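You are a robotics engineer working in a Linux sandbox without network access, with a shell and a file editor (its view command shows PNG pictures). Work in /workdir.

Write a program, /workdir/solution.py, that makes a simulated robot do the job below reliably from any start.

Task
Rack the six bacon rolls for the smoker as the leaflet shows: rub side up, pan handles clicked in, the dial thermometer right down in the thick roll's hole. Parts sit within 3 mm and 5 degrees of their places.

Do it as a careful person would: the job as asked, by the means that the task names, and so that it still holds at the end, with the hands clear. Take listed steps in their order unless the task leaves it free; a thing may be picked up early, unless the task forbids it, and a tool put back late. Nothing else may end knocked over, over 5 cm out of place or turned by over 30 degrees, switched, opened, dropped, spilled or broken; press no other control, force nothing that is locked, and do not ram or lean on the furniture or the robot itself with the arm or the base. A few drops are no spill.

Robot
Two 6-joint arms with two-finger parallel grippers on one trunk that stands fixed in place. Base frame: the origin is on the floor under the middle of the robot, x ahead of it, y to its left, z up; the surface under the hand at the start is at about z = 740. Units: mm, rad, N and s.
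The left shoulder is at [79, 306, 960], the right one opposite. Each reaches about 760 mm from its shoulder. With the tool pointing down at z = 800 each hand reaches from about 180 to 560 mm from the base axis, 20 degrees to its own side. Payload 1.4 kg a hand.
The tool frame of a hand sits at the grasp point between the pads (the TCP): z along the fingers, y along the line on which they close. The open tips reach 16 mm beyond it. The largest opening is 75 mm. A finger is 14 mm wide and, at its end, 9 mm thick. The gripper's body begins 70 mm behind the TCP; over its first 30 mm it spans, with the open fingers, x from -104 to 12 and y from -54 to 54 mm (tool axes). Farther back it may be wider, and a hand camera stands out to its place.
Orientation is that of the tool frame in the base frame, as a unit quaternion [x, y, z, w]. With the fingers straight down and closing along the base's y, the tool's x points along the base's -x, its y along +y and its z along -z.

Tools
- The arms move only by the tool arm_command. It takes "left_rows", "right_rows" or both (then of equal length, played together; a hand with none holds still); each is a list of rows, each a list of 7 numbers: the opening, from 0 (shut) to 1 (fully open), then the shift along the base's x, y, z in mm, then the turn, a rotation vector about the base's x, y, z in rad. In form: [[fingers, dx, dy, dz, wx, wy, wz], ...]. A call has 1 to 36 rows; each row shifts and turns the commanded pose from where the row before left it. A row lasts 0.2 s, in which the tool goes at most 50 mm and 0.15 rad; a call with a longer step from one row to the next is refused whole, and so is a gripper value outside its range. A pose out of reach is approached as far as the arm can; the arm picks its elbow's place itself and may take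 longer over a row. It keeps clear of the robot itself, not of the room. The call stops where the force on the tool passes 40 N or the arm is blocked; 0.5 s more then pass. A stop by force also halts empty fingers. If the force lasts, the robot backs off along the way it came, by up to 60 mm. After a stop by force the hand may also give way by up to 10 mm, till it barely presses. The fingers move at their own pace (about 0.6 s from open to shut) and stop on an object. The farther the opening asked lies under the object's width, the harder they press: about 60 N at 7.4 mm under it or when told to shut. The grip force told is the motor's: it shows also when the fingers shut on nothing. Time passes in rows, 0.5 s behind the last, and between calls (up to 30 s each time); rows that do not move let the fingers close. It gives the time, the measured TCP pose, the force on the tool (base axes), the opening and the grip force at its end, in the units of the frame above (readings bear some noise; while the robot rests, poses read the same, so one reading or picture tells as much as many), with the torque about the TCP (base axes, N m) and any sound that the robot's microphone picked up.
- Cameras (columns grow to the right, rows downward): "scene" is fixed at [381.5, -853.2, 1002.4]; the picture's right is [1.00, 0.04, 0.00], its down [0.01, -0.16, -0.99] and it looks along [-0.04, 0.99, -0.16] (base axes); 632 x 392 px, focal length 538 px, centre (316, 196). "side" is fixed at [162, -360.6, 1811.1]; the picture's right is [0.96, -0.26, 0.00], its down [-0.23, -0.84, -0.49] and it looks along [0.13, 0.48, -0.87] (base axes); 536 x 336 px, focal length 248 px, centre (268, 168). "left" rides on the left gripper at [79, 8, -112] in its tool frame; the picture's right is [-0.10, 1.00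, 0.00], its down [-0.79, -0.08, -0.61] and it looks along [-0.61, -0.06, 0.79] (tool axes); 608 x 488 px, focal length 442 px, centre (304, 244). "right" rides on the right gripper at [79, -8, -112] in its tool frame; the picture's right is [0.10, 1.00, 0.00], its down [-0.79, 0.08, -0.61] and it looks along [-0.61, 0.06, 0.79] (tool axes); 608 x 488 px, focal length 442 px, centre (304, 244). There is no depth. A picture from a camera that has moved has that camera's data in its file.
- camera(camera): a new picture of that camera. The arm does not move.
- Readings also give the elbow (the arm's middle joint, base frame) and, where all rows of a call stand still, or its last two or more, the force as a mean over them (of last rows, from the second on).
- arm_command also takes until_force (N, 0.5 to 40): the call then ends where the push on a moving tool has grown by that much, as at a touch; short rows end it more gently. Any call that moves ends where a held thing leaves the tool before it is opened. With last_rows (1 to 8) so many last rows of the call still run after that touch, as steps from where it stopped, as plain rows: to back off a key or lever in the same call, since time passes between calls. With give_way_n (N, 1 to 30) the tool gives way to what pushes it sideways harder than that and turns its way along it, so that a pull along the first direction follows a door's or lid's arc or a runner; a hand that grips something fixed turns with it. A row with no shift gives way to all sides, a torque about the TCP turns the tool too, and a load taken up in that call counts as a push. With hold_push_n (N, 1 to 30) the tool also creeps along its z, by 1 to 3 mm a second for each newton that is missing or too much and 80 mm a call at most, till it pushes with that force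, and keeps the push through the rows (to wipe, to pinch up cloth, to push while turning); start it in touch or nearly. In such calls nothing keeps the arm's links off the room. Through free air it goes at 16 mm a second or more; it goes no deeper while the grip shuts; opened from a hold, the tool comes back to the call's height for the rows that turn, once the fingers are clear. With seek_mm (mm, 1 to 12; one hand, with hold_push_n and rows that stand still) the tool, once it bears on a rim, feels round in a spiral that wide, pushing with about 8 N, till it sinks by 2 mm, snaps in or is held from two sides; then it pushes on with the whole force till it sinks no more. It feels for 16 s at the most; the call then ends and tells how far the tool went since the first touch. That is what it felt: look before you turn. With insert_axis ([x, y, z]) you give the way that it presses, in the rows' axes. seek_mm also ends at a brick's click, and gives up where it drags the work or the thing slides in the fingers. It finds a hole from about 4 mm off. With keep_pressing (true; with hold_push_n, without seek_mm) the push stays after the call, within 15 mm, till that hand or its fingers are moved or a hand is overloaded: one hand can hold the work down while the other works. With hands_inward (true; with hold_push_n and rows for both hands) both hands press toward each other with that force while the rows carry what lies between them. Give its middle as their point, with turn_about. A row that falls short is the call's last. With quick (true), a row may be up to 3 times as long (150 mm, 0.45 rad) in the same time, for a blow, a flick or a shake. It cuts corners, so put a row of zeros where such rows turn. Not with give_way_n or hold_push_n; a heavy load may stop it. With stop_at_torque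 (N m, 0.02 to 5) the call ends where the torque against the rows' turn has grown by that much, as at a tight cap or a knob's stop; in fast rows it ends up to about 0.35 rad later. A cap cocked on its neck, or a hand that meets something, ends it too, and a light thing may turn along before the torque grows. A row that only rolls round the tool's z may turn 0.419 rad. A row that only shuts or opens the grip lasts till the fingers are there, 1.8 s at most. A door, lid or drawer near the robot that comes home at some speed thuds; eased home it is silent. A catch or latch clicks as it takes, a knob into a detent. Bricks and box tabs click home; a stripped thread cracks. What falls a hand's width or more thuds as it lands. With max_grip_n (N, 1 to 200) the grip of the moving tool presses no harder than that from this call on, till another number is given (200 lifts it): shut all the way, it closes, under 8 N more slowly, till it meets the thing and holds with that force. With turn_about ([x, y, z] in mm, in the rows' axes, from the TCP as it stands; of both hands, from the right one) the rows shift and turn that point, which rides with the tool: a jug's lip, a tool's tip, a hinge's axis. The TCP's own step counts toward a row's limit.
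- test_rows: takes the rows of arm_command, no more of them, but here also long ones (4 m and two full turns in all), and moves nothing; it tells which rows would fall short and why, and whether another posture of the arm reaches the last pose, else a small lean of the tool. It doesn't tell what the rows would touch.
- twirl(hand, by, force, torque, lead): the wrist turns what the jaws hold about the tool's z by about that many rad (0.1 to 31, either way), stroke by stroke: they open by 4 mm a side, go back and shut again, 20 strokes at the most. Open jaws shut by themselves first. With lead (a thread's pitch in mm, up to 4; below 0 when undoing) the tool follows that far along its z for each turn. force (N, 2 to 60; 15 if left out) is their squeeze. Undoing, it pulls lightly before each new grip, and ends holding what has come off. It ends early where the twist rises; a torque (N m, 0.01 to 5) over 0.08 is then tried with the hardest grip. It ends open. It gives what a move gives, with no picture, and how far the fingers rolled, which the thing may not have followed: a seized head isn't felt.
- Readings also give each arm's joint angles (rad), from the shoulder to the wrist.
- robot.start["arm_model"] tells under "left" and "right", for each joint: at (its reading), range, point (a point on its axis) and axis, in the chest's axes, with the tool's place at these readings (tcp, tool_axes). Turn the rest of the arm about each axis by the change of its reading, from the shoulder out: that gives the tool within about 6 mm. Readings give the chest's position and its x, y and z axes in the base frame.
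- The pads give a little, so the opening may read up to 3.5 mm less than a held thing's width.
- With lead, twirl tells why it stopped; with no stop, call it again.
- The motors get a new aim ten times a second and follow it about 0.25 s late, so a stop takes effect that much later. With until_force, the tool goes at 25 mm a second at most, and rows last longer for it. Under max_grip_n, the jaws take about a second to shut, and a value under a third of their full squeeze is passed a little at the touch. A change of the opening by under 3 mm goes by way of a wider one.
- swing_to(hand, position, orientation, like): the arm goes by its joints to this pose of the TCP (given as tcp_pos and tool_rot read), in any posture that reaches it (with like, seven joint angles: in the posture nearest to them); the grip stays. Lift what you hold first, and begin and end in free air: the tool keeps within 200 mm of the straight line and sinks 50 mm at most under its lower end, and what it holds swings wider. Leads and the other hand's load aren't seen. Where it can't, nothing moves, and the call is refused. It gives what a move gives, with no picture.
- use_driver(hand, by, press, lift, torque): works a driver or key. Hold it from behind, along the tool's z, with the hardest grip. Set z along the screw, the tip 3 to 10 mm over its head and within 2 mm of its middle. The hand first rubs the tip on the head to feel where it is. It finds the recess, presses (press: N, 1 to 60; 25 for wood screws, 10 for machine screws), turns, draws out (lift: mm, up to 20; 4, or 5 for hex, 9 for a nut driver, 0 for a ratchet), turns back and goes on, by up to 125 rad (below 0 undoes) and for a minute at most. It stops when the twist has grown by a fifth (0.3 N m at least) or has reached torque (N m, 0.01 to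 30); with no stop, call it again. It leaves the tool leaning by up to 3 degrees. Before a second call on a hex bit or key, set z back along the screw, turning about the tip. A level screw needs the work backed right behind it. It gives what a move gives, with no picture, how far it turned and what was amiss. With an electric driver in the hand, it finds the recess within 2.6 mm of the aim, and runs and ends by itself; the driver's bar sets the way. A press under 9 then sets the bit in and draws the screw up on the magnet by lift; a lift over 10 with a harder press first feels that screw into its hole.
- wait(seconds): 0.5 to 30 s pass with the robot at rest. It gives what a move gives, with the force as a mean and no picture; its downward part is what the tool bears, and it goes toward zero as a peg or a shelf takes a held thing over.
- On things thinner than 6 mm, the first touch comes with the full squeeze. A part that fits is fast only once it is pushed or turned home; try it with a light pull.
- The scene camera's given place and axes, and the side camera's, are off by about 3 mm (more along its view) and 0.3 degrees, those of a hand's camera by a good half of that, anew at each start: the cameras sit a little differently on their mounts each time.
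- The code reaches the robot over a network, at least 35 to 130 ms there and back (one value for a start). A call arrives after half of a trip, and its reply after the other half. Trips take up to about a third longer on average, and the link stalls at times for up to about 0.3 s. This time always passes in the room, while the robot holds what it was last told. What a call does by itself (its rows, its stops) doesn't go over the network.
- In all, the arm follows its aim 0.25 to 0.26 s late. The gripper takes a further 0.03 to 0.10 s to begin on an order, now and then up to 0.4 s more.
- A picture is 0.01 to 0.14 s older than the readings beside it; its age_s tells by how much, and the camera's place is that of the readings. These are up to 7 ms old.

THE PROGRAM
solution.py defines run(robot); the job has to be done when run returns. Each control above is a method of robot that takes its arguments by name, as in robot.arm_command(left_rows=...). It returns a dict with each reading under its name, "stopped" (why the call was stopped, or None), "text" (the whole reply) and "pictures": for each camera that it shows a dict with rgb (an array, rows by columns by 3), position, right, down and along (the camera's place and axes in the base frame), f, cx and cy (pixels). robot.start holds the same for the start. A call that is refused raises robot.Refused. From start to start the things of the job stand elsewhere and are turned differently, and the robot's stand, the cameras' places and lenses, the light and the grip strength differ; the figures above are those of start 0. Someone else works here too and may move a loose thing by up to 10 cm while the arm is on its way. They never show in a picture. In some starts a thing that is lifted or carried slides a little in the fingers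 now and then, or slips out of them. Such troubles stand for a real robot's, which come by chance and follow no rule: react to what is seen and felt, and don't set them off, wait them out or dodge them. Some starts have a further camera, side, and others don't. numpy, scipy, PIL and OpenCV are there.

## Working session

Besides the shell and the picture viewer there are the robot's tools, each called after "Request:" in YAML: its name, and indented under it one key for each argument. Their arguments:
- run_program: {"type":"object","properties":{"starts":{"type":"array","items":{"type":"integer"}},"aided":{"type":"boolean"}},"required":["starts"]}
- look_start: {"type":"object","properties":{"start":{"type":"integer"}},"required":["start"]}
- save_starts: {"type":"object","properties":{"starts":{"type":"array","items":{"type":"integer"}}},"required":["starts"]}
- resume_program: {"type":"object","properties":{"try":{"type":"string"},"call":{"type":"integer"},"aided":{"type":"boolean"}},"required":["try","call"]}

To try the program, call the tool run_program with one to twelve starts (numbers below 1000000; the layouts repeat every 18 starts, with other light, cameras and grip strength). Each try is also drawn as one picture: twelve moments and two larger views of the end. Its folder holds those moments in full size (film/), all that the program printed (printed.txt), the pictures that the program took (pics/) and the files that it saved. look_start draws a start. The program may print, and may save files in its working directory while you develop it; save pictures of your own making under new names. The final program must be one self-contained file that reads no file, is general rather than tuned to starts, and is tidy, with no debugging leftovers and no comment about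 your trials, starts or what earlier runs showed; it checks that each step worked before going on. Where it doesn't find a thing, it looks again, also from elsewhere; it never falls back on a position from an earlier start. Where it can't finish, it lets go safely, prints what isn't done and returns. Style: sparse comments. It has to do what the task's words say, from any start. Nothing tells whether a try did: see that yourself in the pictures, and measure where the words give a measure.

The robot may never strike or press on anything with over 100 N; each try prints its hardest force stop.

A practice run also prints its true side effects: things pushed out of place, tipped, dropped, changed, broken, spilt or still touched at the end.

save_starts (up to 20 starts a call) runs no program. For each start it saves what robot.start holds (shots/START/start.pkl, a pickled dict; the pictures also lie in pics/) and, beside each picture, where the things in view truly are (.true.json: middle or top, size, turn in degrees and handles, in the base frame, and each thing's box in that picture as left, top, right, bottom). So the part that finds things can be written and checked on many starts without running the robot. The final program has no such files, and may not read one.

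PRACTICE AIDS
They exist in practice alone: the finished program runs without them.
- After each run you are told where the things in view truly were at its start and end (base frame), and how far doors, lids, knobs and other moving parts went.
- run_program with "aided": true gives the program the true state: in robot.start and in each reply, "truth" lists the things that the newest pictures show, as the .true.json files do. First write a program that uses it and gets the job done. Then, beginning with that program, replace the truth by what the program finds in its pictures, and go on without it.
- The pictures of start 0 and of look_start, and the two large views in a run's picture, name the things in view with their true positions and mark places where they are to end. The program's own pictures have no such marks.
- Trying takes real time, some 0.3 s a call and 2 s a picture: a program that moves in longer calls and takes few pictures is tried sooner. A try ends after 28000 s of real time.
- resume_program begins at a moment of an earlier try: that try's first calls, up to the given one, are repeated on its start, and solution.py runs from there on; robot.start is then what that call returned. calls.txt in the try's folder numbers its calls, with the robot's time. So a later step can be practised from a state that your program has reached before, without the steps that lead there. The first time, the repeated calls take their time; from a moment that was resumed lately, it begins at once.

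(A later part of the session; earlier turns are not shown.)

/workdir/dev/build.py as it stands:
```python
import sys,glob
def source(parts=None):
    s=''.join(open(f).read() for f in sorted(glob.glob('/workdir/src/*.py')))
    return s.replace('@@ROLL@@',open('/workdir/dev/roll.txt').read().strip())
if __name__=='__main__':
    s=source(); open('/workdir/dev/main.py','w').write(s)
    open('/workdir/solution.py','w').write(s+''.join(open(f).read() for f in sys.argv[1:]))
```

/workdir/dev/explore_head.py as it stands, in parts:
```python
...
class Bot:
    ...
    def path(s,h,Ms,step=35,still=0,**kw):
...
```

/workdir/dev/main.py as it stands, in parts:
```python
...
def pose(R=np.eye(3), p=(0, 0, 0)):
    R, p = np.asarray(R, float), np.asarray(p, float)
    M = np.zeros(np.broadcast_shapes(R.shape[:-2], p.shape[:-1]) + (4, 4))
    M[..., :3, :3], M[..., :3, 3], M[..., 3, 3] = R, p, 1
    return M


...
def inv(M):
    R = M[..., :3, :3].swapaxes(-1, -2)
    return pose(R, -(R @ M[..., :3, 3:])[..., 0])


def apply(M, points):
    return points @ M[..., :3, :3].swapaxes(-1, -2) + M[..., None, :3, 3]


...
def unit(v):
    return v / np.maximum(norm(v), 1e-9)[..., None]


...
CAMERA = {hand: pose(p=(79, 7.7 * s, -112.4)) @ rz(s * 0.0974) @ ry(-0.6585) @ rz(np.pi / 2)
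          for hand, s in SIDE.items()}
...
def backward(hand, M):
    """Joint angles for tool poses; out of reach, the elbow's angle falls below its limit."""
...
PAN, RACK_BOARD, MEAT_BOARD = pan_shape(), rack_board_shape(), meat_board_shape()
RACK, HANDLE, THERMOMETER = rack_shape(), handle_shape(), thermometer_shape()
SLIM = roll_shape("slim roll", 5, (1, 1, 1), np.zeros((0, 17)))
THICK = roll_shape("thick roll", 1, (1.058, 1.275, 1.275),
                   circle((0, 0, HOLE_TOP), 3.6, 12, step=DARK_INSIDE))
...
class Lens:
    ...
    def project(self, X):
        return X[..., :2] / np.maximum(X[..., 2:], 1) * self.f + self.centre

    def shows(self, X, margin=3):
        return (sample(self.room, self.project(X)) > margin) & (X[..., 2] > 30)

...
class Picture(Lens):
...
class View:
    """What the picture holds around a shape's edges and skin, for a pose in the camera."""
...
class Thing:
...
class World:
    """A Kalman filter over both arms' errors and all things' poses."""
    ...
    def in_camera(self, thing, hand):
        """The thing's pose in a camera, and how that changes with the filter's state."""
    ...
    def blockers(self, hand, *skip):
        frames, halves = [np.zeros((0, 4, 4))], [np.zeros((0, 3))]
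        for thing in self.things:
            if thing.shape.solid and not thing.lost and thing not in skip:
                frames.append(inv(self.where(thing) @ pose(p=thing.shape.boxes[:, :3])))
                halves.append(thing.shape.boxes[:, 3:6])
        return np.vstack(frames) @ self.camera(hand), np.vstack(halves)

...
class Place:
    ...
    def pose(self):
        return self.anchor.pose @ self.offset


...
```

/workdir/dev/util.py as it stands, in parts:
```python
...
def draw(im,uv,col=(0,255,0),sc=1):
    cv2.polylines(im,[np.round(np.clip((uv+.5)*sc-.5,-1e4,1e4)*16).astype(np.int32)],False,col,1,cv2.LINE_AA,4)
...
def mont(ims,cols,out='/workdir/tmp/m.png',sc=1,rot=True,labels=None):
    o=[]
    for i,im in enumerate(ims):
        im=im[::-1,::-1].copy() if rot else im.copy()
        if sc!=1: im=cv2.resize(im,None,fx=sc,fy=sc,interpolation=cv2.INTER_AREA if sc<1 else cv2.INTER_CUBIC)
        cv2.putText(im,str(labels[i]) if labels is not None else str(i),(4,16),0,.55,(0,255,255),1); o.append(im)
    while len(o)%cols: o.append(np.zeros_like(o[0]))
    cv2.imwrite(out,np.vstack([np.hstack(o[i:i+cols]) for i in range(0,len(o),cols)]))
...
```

Request:
run_program:
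  starts: [0,3,12]
  aided: true

```text
start 0: the program ran to its end; ended at 127 s after 36 calls; force stops 0; side effects: none; picture: runs/009_start0/film.png
truly, at the start (base frame, mm): blue drip pan middle [415.0, 92.0, 755.0], turned -90.0 degrees; wire cradle rack middle [322.0, -240.0, 763.0], turned -89.0 degrees; wire cradle rack middle [460.0, -237.0, 763.0], turned -89.0 degrees; slim bacon roll middle [339.0, 527.0, 766.0], turned -10.0 degrees; slim bacon roll middle [328.0, 392.0, 768.0], turned -93.0 degrees; slim bacon roll middle [331.0, 310.0, 768.0], turned -89.0 degrees; slim bacon roll middle [465.0, 310.0, 768.0], turned -92.0 degrees; slim bacon roll middle [467.0, 389.0, 768.0], turned -87.0 degrees; thick bacon roll middle [541.0, 547.0, 767.0], turned -78.0 degrees; dial meat thermometer middle [565.0, 302.0, 798.0], turned -90.0 degrees; red pan handle middle [555.0, -160.0, 795.0], turned 1.0 degrees; red pan handle middle [558.0, -310.0, 795.0], turned 1.0 degrees; white meat board middle [430.0, 392.0, 780.0], turned -90.0 degrees; rack board middle [420.0, -238.0, 758.0], turned -89.0 degrees
truly, at the end (base frame, mm): blue drip pan middle [415.0, 92.0, 755.0], turned -90.0 degrees; wire cradle rack middle [322.0, -240.0, 763.0], turned -89.0 degrees; wire cradle rack middle [460.0, -237.0, 763.0], turned -89.0 degrees; slim bacon roll middle [339.0, 527.0, 766.0], turned -10.0 degrees; slim bacon roll middle [328.0, 392.0, 768.0], turned -93.0 degrees; slim bacon roll middle [331.0, 310.0, 768.0], turned -89.0 degrees; slim bacon roll middle [465.0, 310.0, 768.0], turned -92.0 degrees; slim bacon roll middle [467.0, 389.0, 768.0], turned -87.0 degrees; thick bacon roll middle [541.0, 547.0, 767.0], turned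 -78.0 degrees; dial meat thermometer middle [565.0, 302.0, 798.0], turned -90.0 degrees; red pan handle middle [555.0, -160.0, 795.0], turned 1.0 degrees; red pan handle middle [558.0, -310.0, 795.0], turned 1.0 degrees; white meat board middle [430.0, 392.0, 780.0], turned -90.0 degrees; rack board middle [420.0, -238.0, 758.0], turned -89.0 degrees
 #4 r 1.1s 
 #7 l 0.8s 
 #10 r 1.2s pan 0.51/0.6*
 #13 l 1.1s 
 #15 l 1.1s pan 0.82/0.7*
 #17 l 1.1s pan 0.95/0.6*
 #19 l 14.4s pan 0.82/0.2, meatB 0.94/0.7*, slim0 0.87/1.0*, slim1 0.84/1.0* (-1.0,2.2,3.4;0,0), slim2 0.87/1.0*, thick 0.83/0.4** (-14.9,-1.5,11.6;2,-11), slim3 0.86/0.7** (12.0,0.0,-0.3;168,35)
   #20 left hand out of reach, approached as far as the arm can: row 9 (row 9: the arm would meet the robot's body; short by 8.0 mm and 0.035 rad) F [0.7, 1.0, 1.3]
 #21 l 12.1s pan 0.53/0.2, meatB 0.78/0.5 (-0.6,1.3,0.2;0,0), slim1!! 0.13/1.0** (-1.2,2.6,3.6;0,1), slim2!! 0.12/1.0**, thick 0.73/1.0* (-11.0,-0.9,4.8;4,-8), slim3 0.81/0.4** (-0.8,0.3,0.9;2,3), slim4 0.87/1.0* (5.9,5.2,-2.6;2,-2)
 #23 l 0.8s meatB 0.98/0.5 (-1.0,1.4,0.2;0,0), slim0 0.81/1.0 (-1.8,1.3,1.3;0,1), thick 0.68/1.0 (-3.4,1.5,1.6;3,-6), slim3 0.75/0.2 (-1.7,0.7,1.2;2,2), slim4 0.80/0.2 (-0.7,3.1,-0.5;2,-1)
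 #25 l 0.5s pan 0.93/0.8, meatB 0.97/0.4, slim1 0.71/0.4, slim3 0.80/0.8, ther 0.88/0.8
 #28 r 2.0s pan 0.64/0.7*, meatB 0.97/0.5, slim0 0.63/0.6, thick 0.66/0.7 (-3.0,0.5,1.8;3,-6), slim3 0.66/1.0, ther 0.91/0.8 (-0.6,2.1,0.0;0,2)
 #30 r 3.1s pan 0.74/0.8*, meatB 0.99/0.3, slim1 0.56/1.0, slim3 0.65/0.8, slim4 0.68/0.7 (-0.7,2.0,0.2;2,-1)
 #32 r 2.2s pan 0.91/0.7, meatB 0.99/0.2, slim0 0.80/0.3, slim1 0.78/0.7, slim2 0.73/0.2 (0.9,-1.2,-1.4;1,2), thick 0.67/0.2 (-2.9,0.0,2.0;4,-6)
 #34 r 6.6s pan 0.91/0.2, rackB 0.94/0.5*, rack0 0.97/0.9*, rack1 0.96/0.6, handle0 0.69/0.7 (1.7,-0.1,-0.2;1,4)
 #36 r 0.5s pan 0.86/0.3, rackB 0.98/0.5, rack0 0.93/0.6, rack1 0.95/1.0, handle1 0.63/0.7 (2.4,0.4,0.7;-7,1)

start 3: the program ran to its end; ended at 348 s after 48 calls; force stops 0; side effects: none; picture: runs/009_start3/film.png
truly, at the start (base frame, mm): blue drip pan middle [315.0, 42.0, 755.0], turned -90.0 degrees; wire cradle rack middle [230.0, -267.0, 763.0], turned -89.0 degrees; wire cradle rack middle [368.0, -265.0, 763.0], turned -89.0 degrees; slim bacon roll middle [229.0, 455.0, 768.0], turned -12.0 degrees; slim bacon roll middle [208.0, 348.0, 768.0], turned -95.0 degrees; slim bacon roll middle [208.0, 266.0, 768.0], turned -91.0 degrees; slim bacon roll middle [342.0, 262.0, 768.0], turned -94.0 degrees; slim bacon roll middle [347.0, 341.0, 768.0], turned -89.0 degrees; thick bacon roll middle [353.0, 423.0, 773.0], turned -93.0 degrees; dial meat thermometer middle [442.0, 250.0, 798.0], turned -92.0 degrees; red pan handle middle [463.0, -189.0, 795.0], turned 1.0 degrees; red pan handle middle [465.0, -339.0, 795.0], turned 1.0 degrees; rack board middle [328.0, -266.0, 758.0], turned -89.0 degrees; white meat board middle [310.0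, 345.0, 780.0], turned -92.0 degrees
truly, at the end (base frame, mm): blue drip pan middle [315.0, 42.0, 755.0], turned -90.0 degrees; wire cradle rack middle [230.0, -267.0, 763.0], turned -89.0 degrees; wire cradle rack middle [368.0, -265.0, 763.0], turned -89.0 degrees; slim bacon roll middle [229.0, 455.0, 768.0], turned -12.0 degrees; slim bacon roll middle [208.0, 348.0, 768.0], turned -95.0 degrees; slim bacon roll middle [208.0, 266.0, 768.0], turned -91.0 degrees; slim bacon roll middle [342.0, 262.0, 768.0], turned -94.0 degrees; slim bacon roll middle [347.0, 341.0, 768.0], turned -89.0 degrees; thick bacon roll middle [353.0, 423.0, 773.0], turned -93.0 degrees; dial meat thermometer middle [442.0, 250.0, 798.0], turned -92.0 degrees; red pan handle middle [463.0, -189.0, 795.0], turned 1.0 degrees; red pan handle middle [465.0, -339.0, 795.0], turned 1.0 degrees; white meat board middle [310.0, 345.0, 780.0], turned -92.0 degrees; rack board middle [328.0, -266.0, 758.0], turned -89.0 degrees; leaflet middle [622.0, 13.0, 873.0], turned -90.0 degrees
truly, parts that move: smoker lid turns from 0 (shut) to 102 (open) degrees: -0 at the start, -0 to -0 on the way, -0 at the end; smoker chimney cap turns from 0 (shut) to 100 (open) degrees: 100 at the start, 100 to 100 on the way, 100 at the end
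 #4 r 1.0s pan 0.52/0.7
 #7 l 1.2s pan 0.83/0.7*
 #9 l 0.7s pan 0.91/0.5
 #11 l 1.1s pan 0.95/0.6*
 #13 l 18.4s meatB 0.58/0.6* (38.5,49.3,0.0;-90,0), slim0 0.87/0.9* (-3.2,7.2,0.9;1,0), slim1 0.82/1.0* (-4.7,6.9,1.8;1,4), slim2 0.85/1.0* (-3.9,0.6,8.5;-0,4), thick 0.87/1.0* (-3.0,8.1,-1.5;1,0)
 #15 l 9.3s pan 0.75/0.6, meatB 0.47/0.6 (43.0,42.3,0.1;-90,0), slim0 0.84/0.7 (-2.1,0.7,3.2;0,0), slim1 0.84/0.5 (-3.6,0.3,4.5;1,2), slim2 0.86/0.3 (-2.2,-2.7,4.2;-1,3), thick 0.85/1.0** (-2.5,0.7,2.4;1,0), slim3 0.60/0.8** (4.7,2.1,-4.6;-6,10), ther 0.76/1.0
 #17 l 10.4s slim0 0.81/0.4 (-0.6,0.1,1.6;0,1), slim1 0.81/1.0* (-1.5,-0.0,1.8;1,3), thick 0.82/0.8** (-1.4,0.4,1.3;1,1), ther 0.79/0.9
 #19 l 17.9s slim2 0.63/0.4** (-1.3,-2.8,2.9;-1,3)
 #21 l 23.9s pan 0.83/0.2, slim0 0.78/0.5 (-0.7,0.4,1.9;0,1), slim1 0.79/0.5 (-1.4,0.5,2.2;1,3), slim2 0.79/0.3 (-1.1,-1.6,2.1;-1,3), thick 0.80/0.8** (-1.6,0.6,2.1;1,0), slim3!! 0.43/0.9** (5.1,2.2,-4.9;-6,10)
 #23 l 29.6s pan 0.90/0.2, meatB 0.69/0.2 (43.4,42.1,0.1;-90,0), slim0 0.74/0.4, slim1 0.75/0.4, thick 0.74/0.6**
 #26 r 32.4s pan 0.64/0.5**, meatB!! 0.39/0.5** (37.7,35.6,0.1;-91,0), slim0 0.69/0.9** (-7.1,-6.2,1.3;-1,0), slim1 0.63/0.3 (-6.5,-6.1,1.0;0,2), slim3!! 0.52/0.8** (-1.0,-2.7,-4.7;-7,10), ther 0.72/1.0* (-5.3,-3.8,3.9;0,3)
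 #29 l 6.2s slim0 0.56/0.3 (-6.9,-6.5,1.3;-1,1), slim1 0.85/0.8** (-6.2,-6.1,0.6;-0,2), slim2 0.77/1.0 (-4.7,-6.1,0.2;-1,3), thick 0.75/0.2 (-5.4,-6.1,0.9;0,0), slim3 0.61/0.6 (-4.4,-2.2,0.7;-7,9)
 #31 l 41.1s ther 0.77/0.4 (-6.1,-5.8,3.7;0,3)
 #33 l 19.2s thick 0.67/0.1** (-5.5,-6.1,1.1;0,0)
 #35 l 34.1s pan 0.94/0.5*
 #37 l 10.6s pan 0.95/0.4, slim0 0.83/0.2** (0.1,-1.4,1.0;-0,1), slim1 0.82/0.6, slim3 0.78/1.0** (1.4,1.6,1.1;-6,9), ther 0.78/0.6 (0.6,0.7,2.7;0,2), slim4 0.76/0.7*
 #40 r 1.7s pan 0.51/0.9*, meatB!! 0.32/0.6** (42.5,40.6,0.1;-90,0), slim0 0.57/1.0 (-0.5,-1.7,0.6;-0,1), slim1 0.56/0.4* (-1.8,-1.1,0.1;2,3), thick!! 0.44/0.5**, ther 0.71/1.0 (0.1,1.2,2.8;0,3)
 #42 r 1.3s pan 0.91/0.6*, slim0 0.75/0.3 (-0.5,-1.5,0.7;-0,1), slim4 0.76/0.5 (0.0,0.0,0.0;-0,3)
 #44 r 1.1s pan 0.93/0.6**, slim4 0.77/0.4 (0.3,-1.8,0.6;0,2)
 #46 r 3.8s pan 0.50/0.2, rackB 0.74/0.5* (-8.3,-5.7,0.3;1,0), rack0 0.87/0.8 (-8.7,-3.9,1.8;0,0), rack1 0.88/0.7 (-9.3,-3.2,1.4;0,0), handle0 0.84/0.7 (-8.8,-2.9,0.6;1,1)
 #48 r 0.5s pan 0.84/0.2, rackB 0.59/0.7 (-5.4,-3.9,0.1;1,0), rack0 0.96/0.8* (-0.2,-0.7,2.2;-0,1), rack1 0.96/0.8* (-0.4,-1.5,2.7;-0,1), handle1 0.71/0.6

start 12: the program ran to its end; ended at 187 s after 40 calls; force stops 0; side effects: none; picture: runs/009_start12/film.png
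truly, at the start (base frame, mm): blue drip pan middle [415.0, -8.0, 755.0], turned -90.0 degrees; wire cradle rack middle [334.0, -313.0, 763.0], turned -90.0 degrees; wire cradle rack middle [472.0, -312.0, 763.0], turned -90.0 degrees; slim bacon roll middle [347.0, 488.0, 760.0], turned -12.0 degrees; slim bacon roll middle [321.0, 313.0, 768.0], turned -91.0 degrees; slim bacon roll middle [327.0, 231.0, 768.0], turned -87.0 degrees; slim bacon roll middle [461.0, 236.0, 768.0], turned -90.0 degrees; slim bacon roll middle [460.0, 315.0, 768.0], turned -85.0 degrees; thick bacon roll middle [527.0, 493.0, 767.0], turned 83.0 degrees; dial meat thermometer middle [561.0, 232.0, 798.0], turned -88.0 degrees; red pan handle middle [568.0, -237.0, 795.0], turned 0.0 degrees; red pan handle middle [568.0, -387.0, 795.0], turned 0.0 degrees; rack board middle [432.0, -312.0, 758.0], turned -90.0 degrees; white meat board middle [423.0, 317.0, 780.0], turned -88.0 degrees
truly, at the end (base frame, mm): blue drip pan middle [415.0, -8.0, 755.0], turned -90.0 degrees; wire cradle rack middle [334.0, -313.0, 763.0], turned -90.0 degrees; wire cradle rack middle [472.0, -312.0, 763.0], turned -90.0 degrees; slim bacon roll middle [347.0, 488.0, 760.0], turned -12.0 degrees; slim bacon roll middle [321.0, 313.0, 768.0], turned -91.0 degrees; slim bacon roll middle [327.0, 231.0, 768.0], turned -87.0 degrees; slim bacon roll middle [461.0, 236.0, 768.0], turned -90.0 degrees; slim bacon roll middle [460.0, 315.0, 768.0], turned -85.0 degrees; thick bacon roll middle [527.0, 493.0, 767.0], turned 83.0 degrees; dial meat thermometer middle [561.0, 232.0, 798.0], turned -88.0 degrees; red pan handle middle [568.0, -237.0, 795.0], turned 0.0 degrees; red pan handle middle [568.0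, -387.0, 795.0], turned 0.0 degrees; rack board middle [432.0, -312.0, 758.0], turned -90.0 degrees; white meat board middle [423.0, 317.0, 780.0], turned -88.0 degrees
truly, parts that move: smoker lid turns from 0 (shut) to 102 (open) degrees: -0 at the start, -0 to -0 on the way, -0 at the end; smoker chimney cap turns from 0 (shut) to 100 (open) degrees: 100 at the start, 100 to 100 on the way, 100 at the end
 #4 r 0.8s 
 #7 l 1.1s pan 0.50/0.6
 #9 l 1.2s pan!! 0.38/0.7**
 #11 l 1.4s pan!! 0.41/0.8**
 #13 l 1.4s pan 0.88/0.7**
 #15 l 12.1s meatB 0.54/0.9* (-79.8,236.8,-0.1;88,0), slim0 0.85/0.8 (-4.7,2.8,3.6;2,5), slim1 0.81/1.0 (-4.7,-0.2,6.7;1,3), slim2 0.81/1.0** (-0.4,5.8,-1.3;1,1), slim3 0.82/1.0** (-4.4,2.1,3.2;2,2)
 #17 l 9.3s meatB 0.44/0.2 (-81.5,237.7,-0.2;88,0), slim1 0.78/0.2 (-6.0,2.7,6.6;1,3), slim2 0.78/0.2** (-4.1,4.9,1.5;1,2), slim3 0.88/0.8** (-6.5,2.7,4.6;1,2), slim4 0.88/0.8** (-16.6,4.8,9.2;-1,5)
 #19 l 5.4s pan 0.83/0.7, slim0 0.86/1.0** (-4.2,1.7,5.0;1,4), slim1 0.86/1.0** (-4.4,0.4,6.5;0,2), slim2 0.88/0.8** (-2.7,1.1,3.1;1,2)
 #21 l 7.5s meatB!! 0.36/0.7** (-79.7,233.6,-0.1;88,0), slim0 0.82/0.3 (-4.0,1.8,5.0;1,3), slim1 0.85/0.4 (-4.1,0.6,6.4;0,2), slim2 0.86/0.3 (-3.7,1.0,3.6;1,2), slim4 0.84/0.8* (-10.6,0.7,7.9;-2,4)
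 #23 l 36.6s pan 0.78/0.9, slim0 0.67/0.8* (1.5,1.7,3.2;1,2)
 #25 l 29.5s thick 0.82/0.6** (-0.8,0.2,2.0;0,4), slim3 0.77/1.0** (4.6,-7.2,-4.9;12,10)
 #27 l 0.5s slim0 0.84/0.8 (0.1,1.0,1.9;0,2), slim1 0.81/0.9 (-1.5,0.5,4.4;0,2)
 #29 l 0.3s ther 0.76/0.9 (-0.4,-3.2,0.8;0,0)
 #32 r 1.1s 
 #34 r 1.4s 
 #36 r 1.3s 
 #38 r 4.8s rackB 0.75/0.5* (155.4,-26.4,0.2;178,0), rack0 0.59/0.8 (6.1,30.1,1.2;1,1), rack1 0.57/0.7 (11.2,-4.9,1.1;-0,0)
 #40 r 0.4s handle0 0.76/0.8 (18.2,20.9,0.4;6,1), handle1 0.84/0.8 (-6.4,4.9,0.0;1,2)
```

```bash
cd /workdir; cat > dev/replay.py <<'E'
import sys,pickle,glob,os,time; sys.path.insert(0,'/workdir/dev')
import build; open('/workdir/dev/main.py','w').write(build.source())
import main; from main import *
from util import mont,draw,vecd
np.set_printoptions(precision=2,suppress=True,linewidth=200)
SH={s.name:s for s in (PAN,RACK_BOARD,MEAT_BOARD,RACK,HANDLE,THERMOMETER,SLIM,THICK)}
NAMES = {'pan': 'blue drip pan', 'rack': 'wire cradle rack', 'slim roll': 'slim bacon roll', 'thick roll': 'thick bacon roll', 'thermometer': 'dial meat thermometer', 'handle': 'red pan handle', 'rack board': 'rack board', 'meat board': 'white meat board'}
MID = {'pan': 15, 'rack': 13.5, 'thermometer': -40.5, 'handle': 41, 'rack board': 18, 'meat board': 40}
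def rundir(r): return glob.glob(f'/workdir/runs/{r}*')[0]
def load(r):
    d=rundir(r); L=pickle.load(open(d+'/log.pkl','rb'))
    for s in L['sees']: s['file']=f"{d}/pics/{s['n']:03d}_{s['hand']}.png"
    return L
def restore(s):
    w=World(); w.error={h:e.copy() for h,e in s['error'].items()}; w.P=s['P'].astype(float); w.joints=dict(s['joints']); w.fences=list(s['fences'])
    w.things=[Thing(SH[n],M.copy(),54+6*i+np.arange(6),h,l) for i,(n,M,h,l) in enumerate(s['things'])]; return w
def data(s): return dict(s['data'],rgb=np.ascontiguousarray(cv2.imread(s['file'])[...,::-1]))
def pic(s): return Picture(data(s),s['hand'],s['width'])
def readq(s):
    d=s['data']; u,_,v=np.linalg.svd(np.c_[d['right'],d['down'],d['along']]); return backward(s['hand'],pose(u@v,d['position'])@inv(CAMERA[s['hand']]))
NOB=(np.zeros((0,4,4)),np.zeros((0,3)))
def paint(im,p,shape,M,blockers=NOB,col=(0,255,0),sc=1):
    v=View(p,shape,M,blockers,6)
    if v.empty: return
    X=apply(M,v.edges[:,:3]); uv=p.project(X); al=unit(p.project(apply(M,v.edges[:,:3]+v.edges[:,3:6]*.1))-uv); n=al[:,::-1]*(1,-1); w=v.edges[:,15]*p.f/X[:,2]
    for k in range(len(uv)):
        for s in ((-1,1) if w[k]>0 else (0,)): draw(im,np.array([uv[k]+s*w[k]*n[k]+u*al[k]*1.5 for u in (-1,1)]),col,sc)
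def overlay(s,w=None,sc=1):
    w=w or restore(s['post']); p=pic(s); im=cv2.imread(s['file']); im=cv2.resize(im,None,fx=sc,fy=sc,interpolation=cv2.INTER_CUBIC)
    for t in w.things:
        M=w.in_camera(t,s['hand'])[0]
        if not t.lost and p.shows(apply(M,t.shape.hull)).any(): paint(im,p,t.shape,M,w.blockers(s['hand'],t),(0,255,255) if t.holder else (0,255,0),sc)
    return im
def byn(L,n): return next(s for s in L['sees'] if s['n']==n)
if __name__=='__main__':
    ims=[];lab=[];sc=float(os.environ.get('SC',.8)); raw=os.environ.get('RAW')
    for a in sys.argv[1:]:
        r,ns=a.split(':'); L=load(r)
        for n in ns.split(','): s=byn(L,int(n)); ims.append(cv2.imread(s['file'])[:410] if raw else overlay(s)[:410]); lab.append(r+':'+n)
    mont(ims,min(len(ims),int(os.environ.get('C',3))),sc=sc,labels=lab)
E
python dev/replay.py 009_start0:4,7,10 009_start3:4,13,40 009_start12:7,15,32
```

```text
[ WARN:0@0.301] global loadsave.cpp:275 findDecoder imread_('/workdir/runs/009_start0/pics/004_right.png'): can't open/read file: check file path/integrity
Traceback (most recent call last):
  File "/workdir/dev/replay.py", line 39, in <module>
    for n in ns.split(','): s=byn(L,int(n)); ims.append(cv2.imread(s['file'])[:410] if raw else overlay(s)[:410]); lab.append(r+':'+n)
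                                                                                                ~~~~~~~^^^
  File "/workdir/dev/replay.py", line 29, in overlay
    w=w or restore(s['post']); p=pic(s); im=cv2.imread(s['file']); im=cv2.resize(im,None,fx=sc,fy=sc,interpolation=cv2.INTER_CUBIC)
                                 ~~~^^^
  File "/workdir/dev/replay.py", line 18, in pic
    def pic(s): return Picture(data(s),s['hand'],s['width'])
                               ~~~~^^^
  File "/workdir/dev/replay.py", line 17, in data
    def data(s): return dict(s['data'],rgb=np.ascontiguousarray(cv2.imread(s['file'])[...,::-1]))
                                                                ~~~~~~~~~~~~~~~~~~~~~^^^^^^^^^^
TypeError: 'NoneType' object is not subscriptable
```

View /workdir/tmp/m.png

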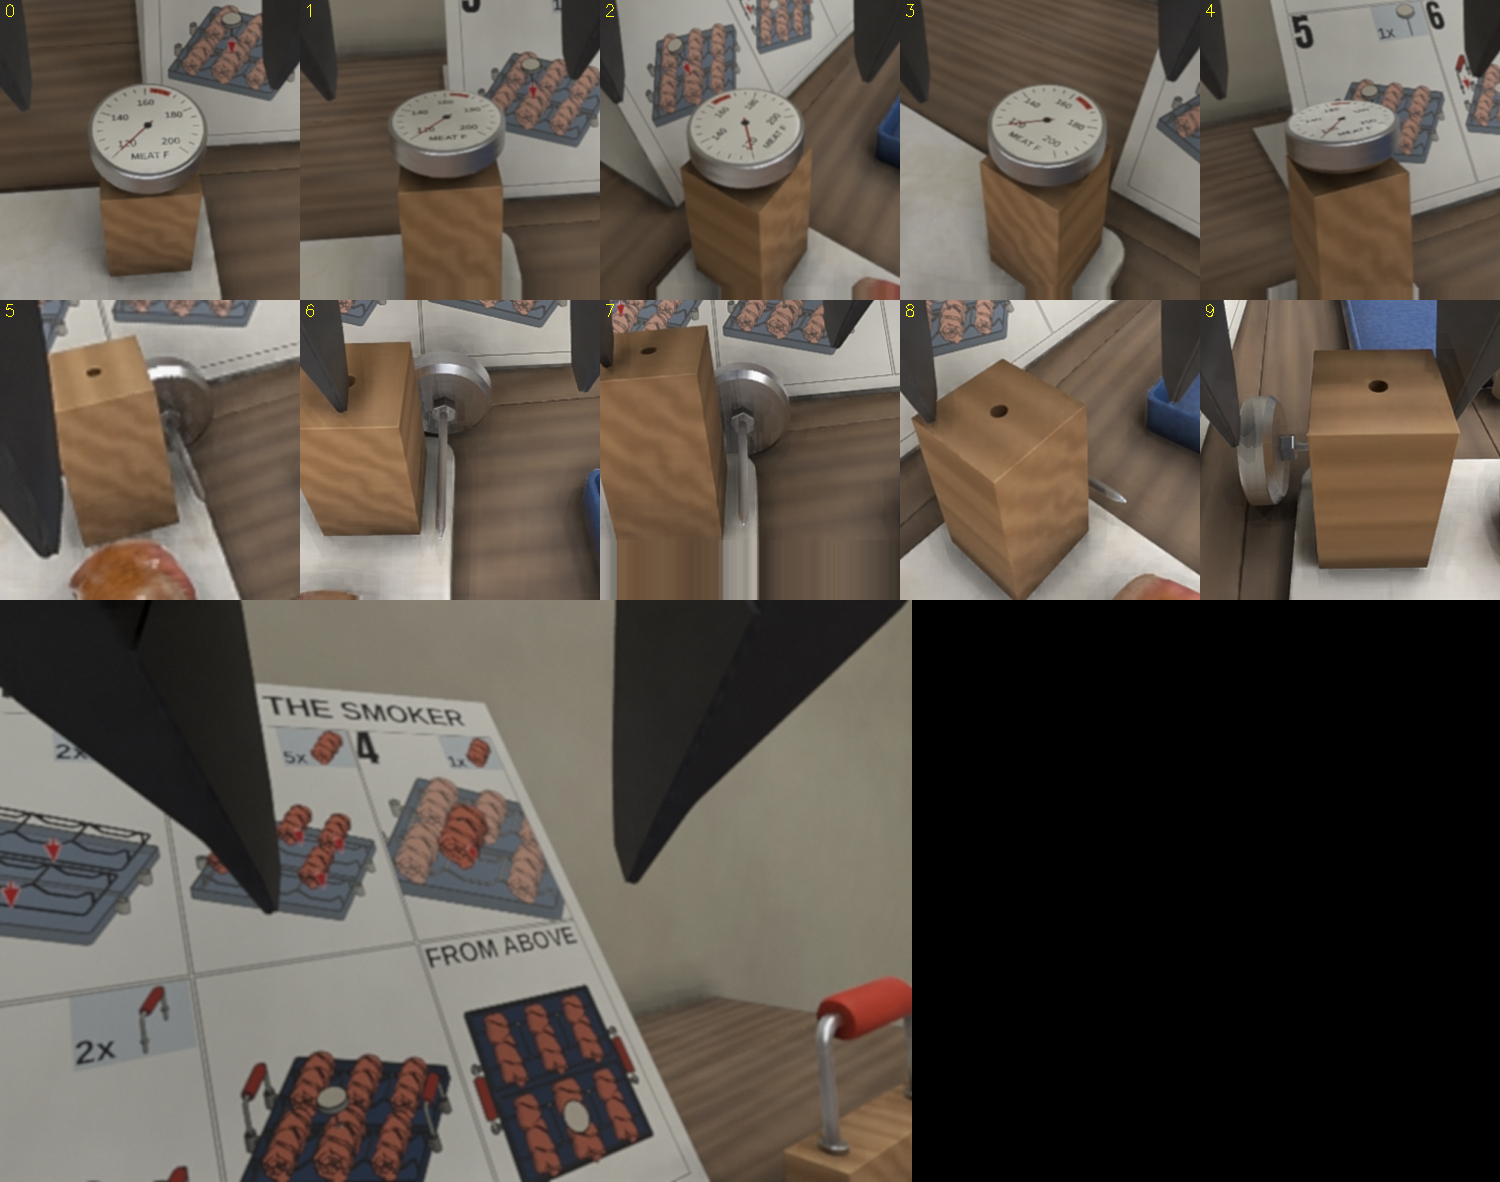

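```bash
cd /workdir; ls runs/009_start0/pics | grep png | head -12 | tr '\n' ' '; head -8 runs/009_start0/calls.txt | cut -c1-150; du -sh runs/009_start0; df -h . | tail -1
sed -i "s|for s in L\['sees'\]: s\['file'\]=.*|for s,f in zip(L['sees'],sorted(f for f in glob.glob(d+'/pics/*.png') if '/000_' not in f)): s['file']=f|" dev/replay.py; rm tmp/m.png; python dev/replay.py 009_start0:4,7,10 009_start3:4,13,40 009_start12:7,15,32
```

```text
000_left.png 000_right.png 000_scene.png 000_side.png 005_right.png 009_left.png 013_right.png 017_left.png 020_left.png 022_left.png 025_left.png 028_left.png 1 2.1 s arm_command
2 5.9 s arm_command
3 10.3 s arm_command
4 10.4 s camera
5 15.5 s arm_command
6 19.5 s arm_command
7 19.6 s camera
8 24.6 s arm_command
15M	runs/009_start0
/dev/vda        252G  1.8G   80G   3% /
```

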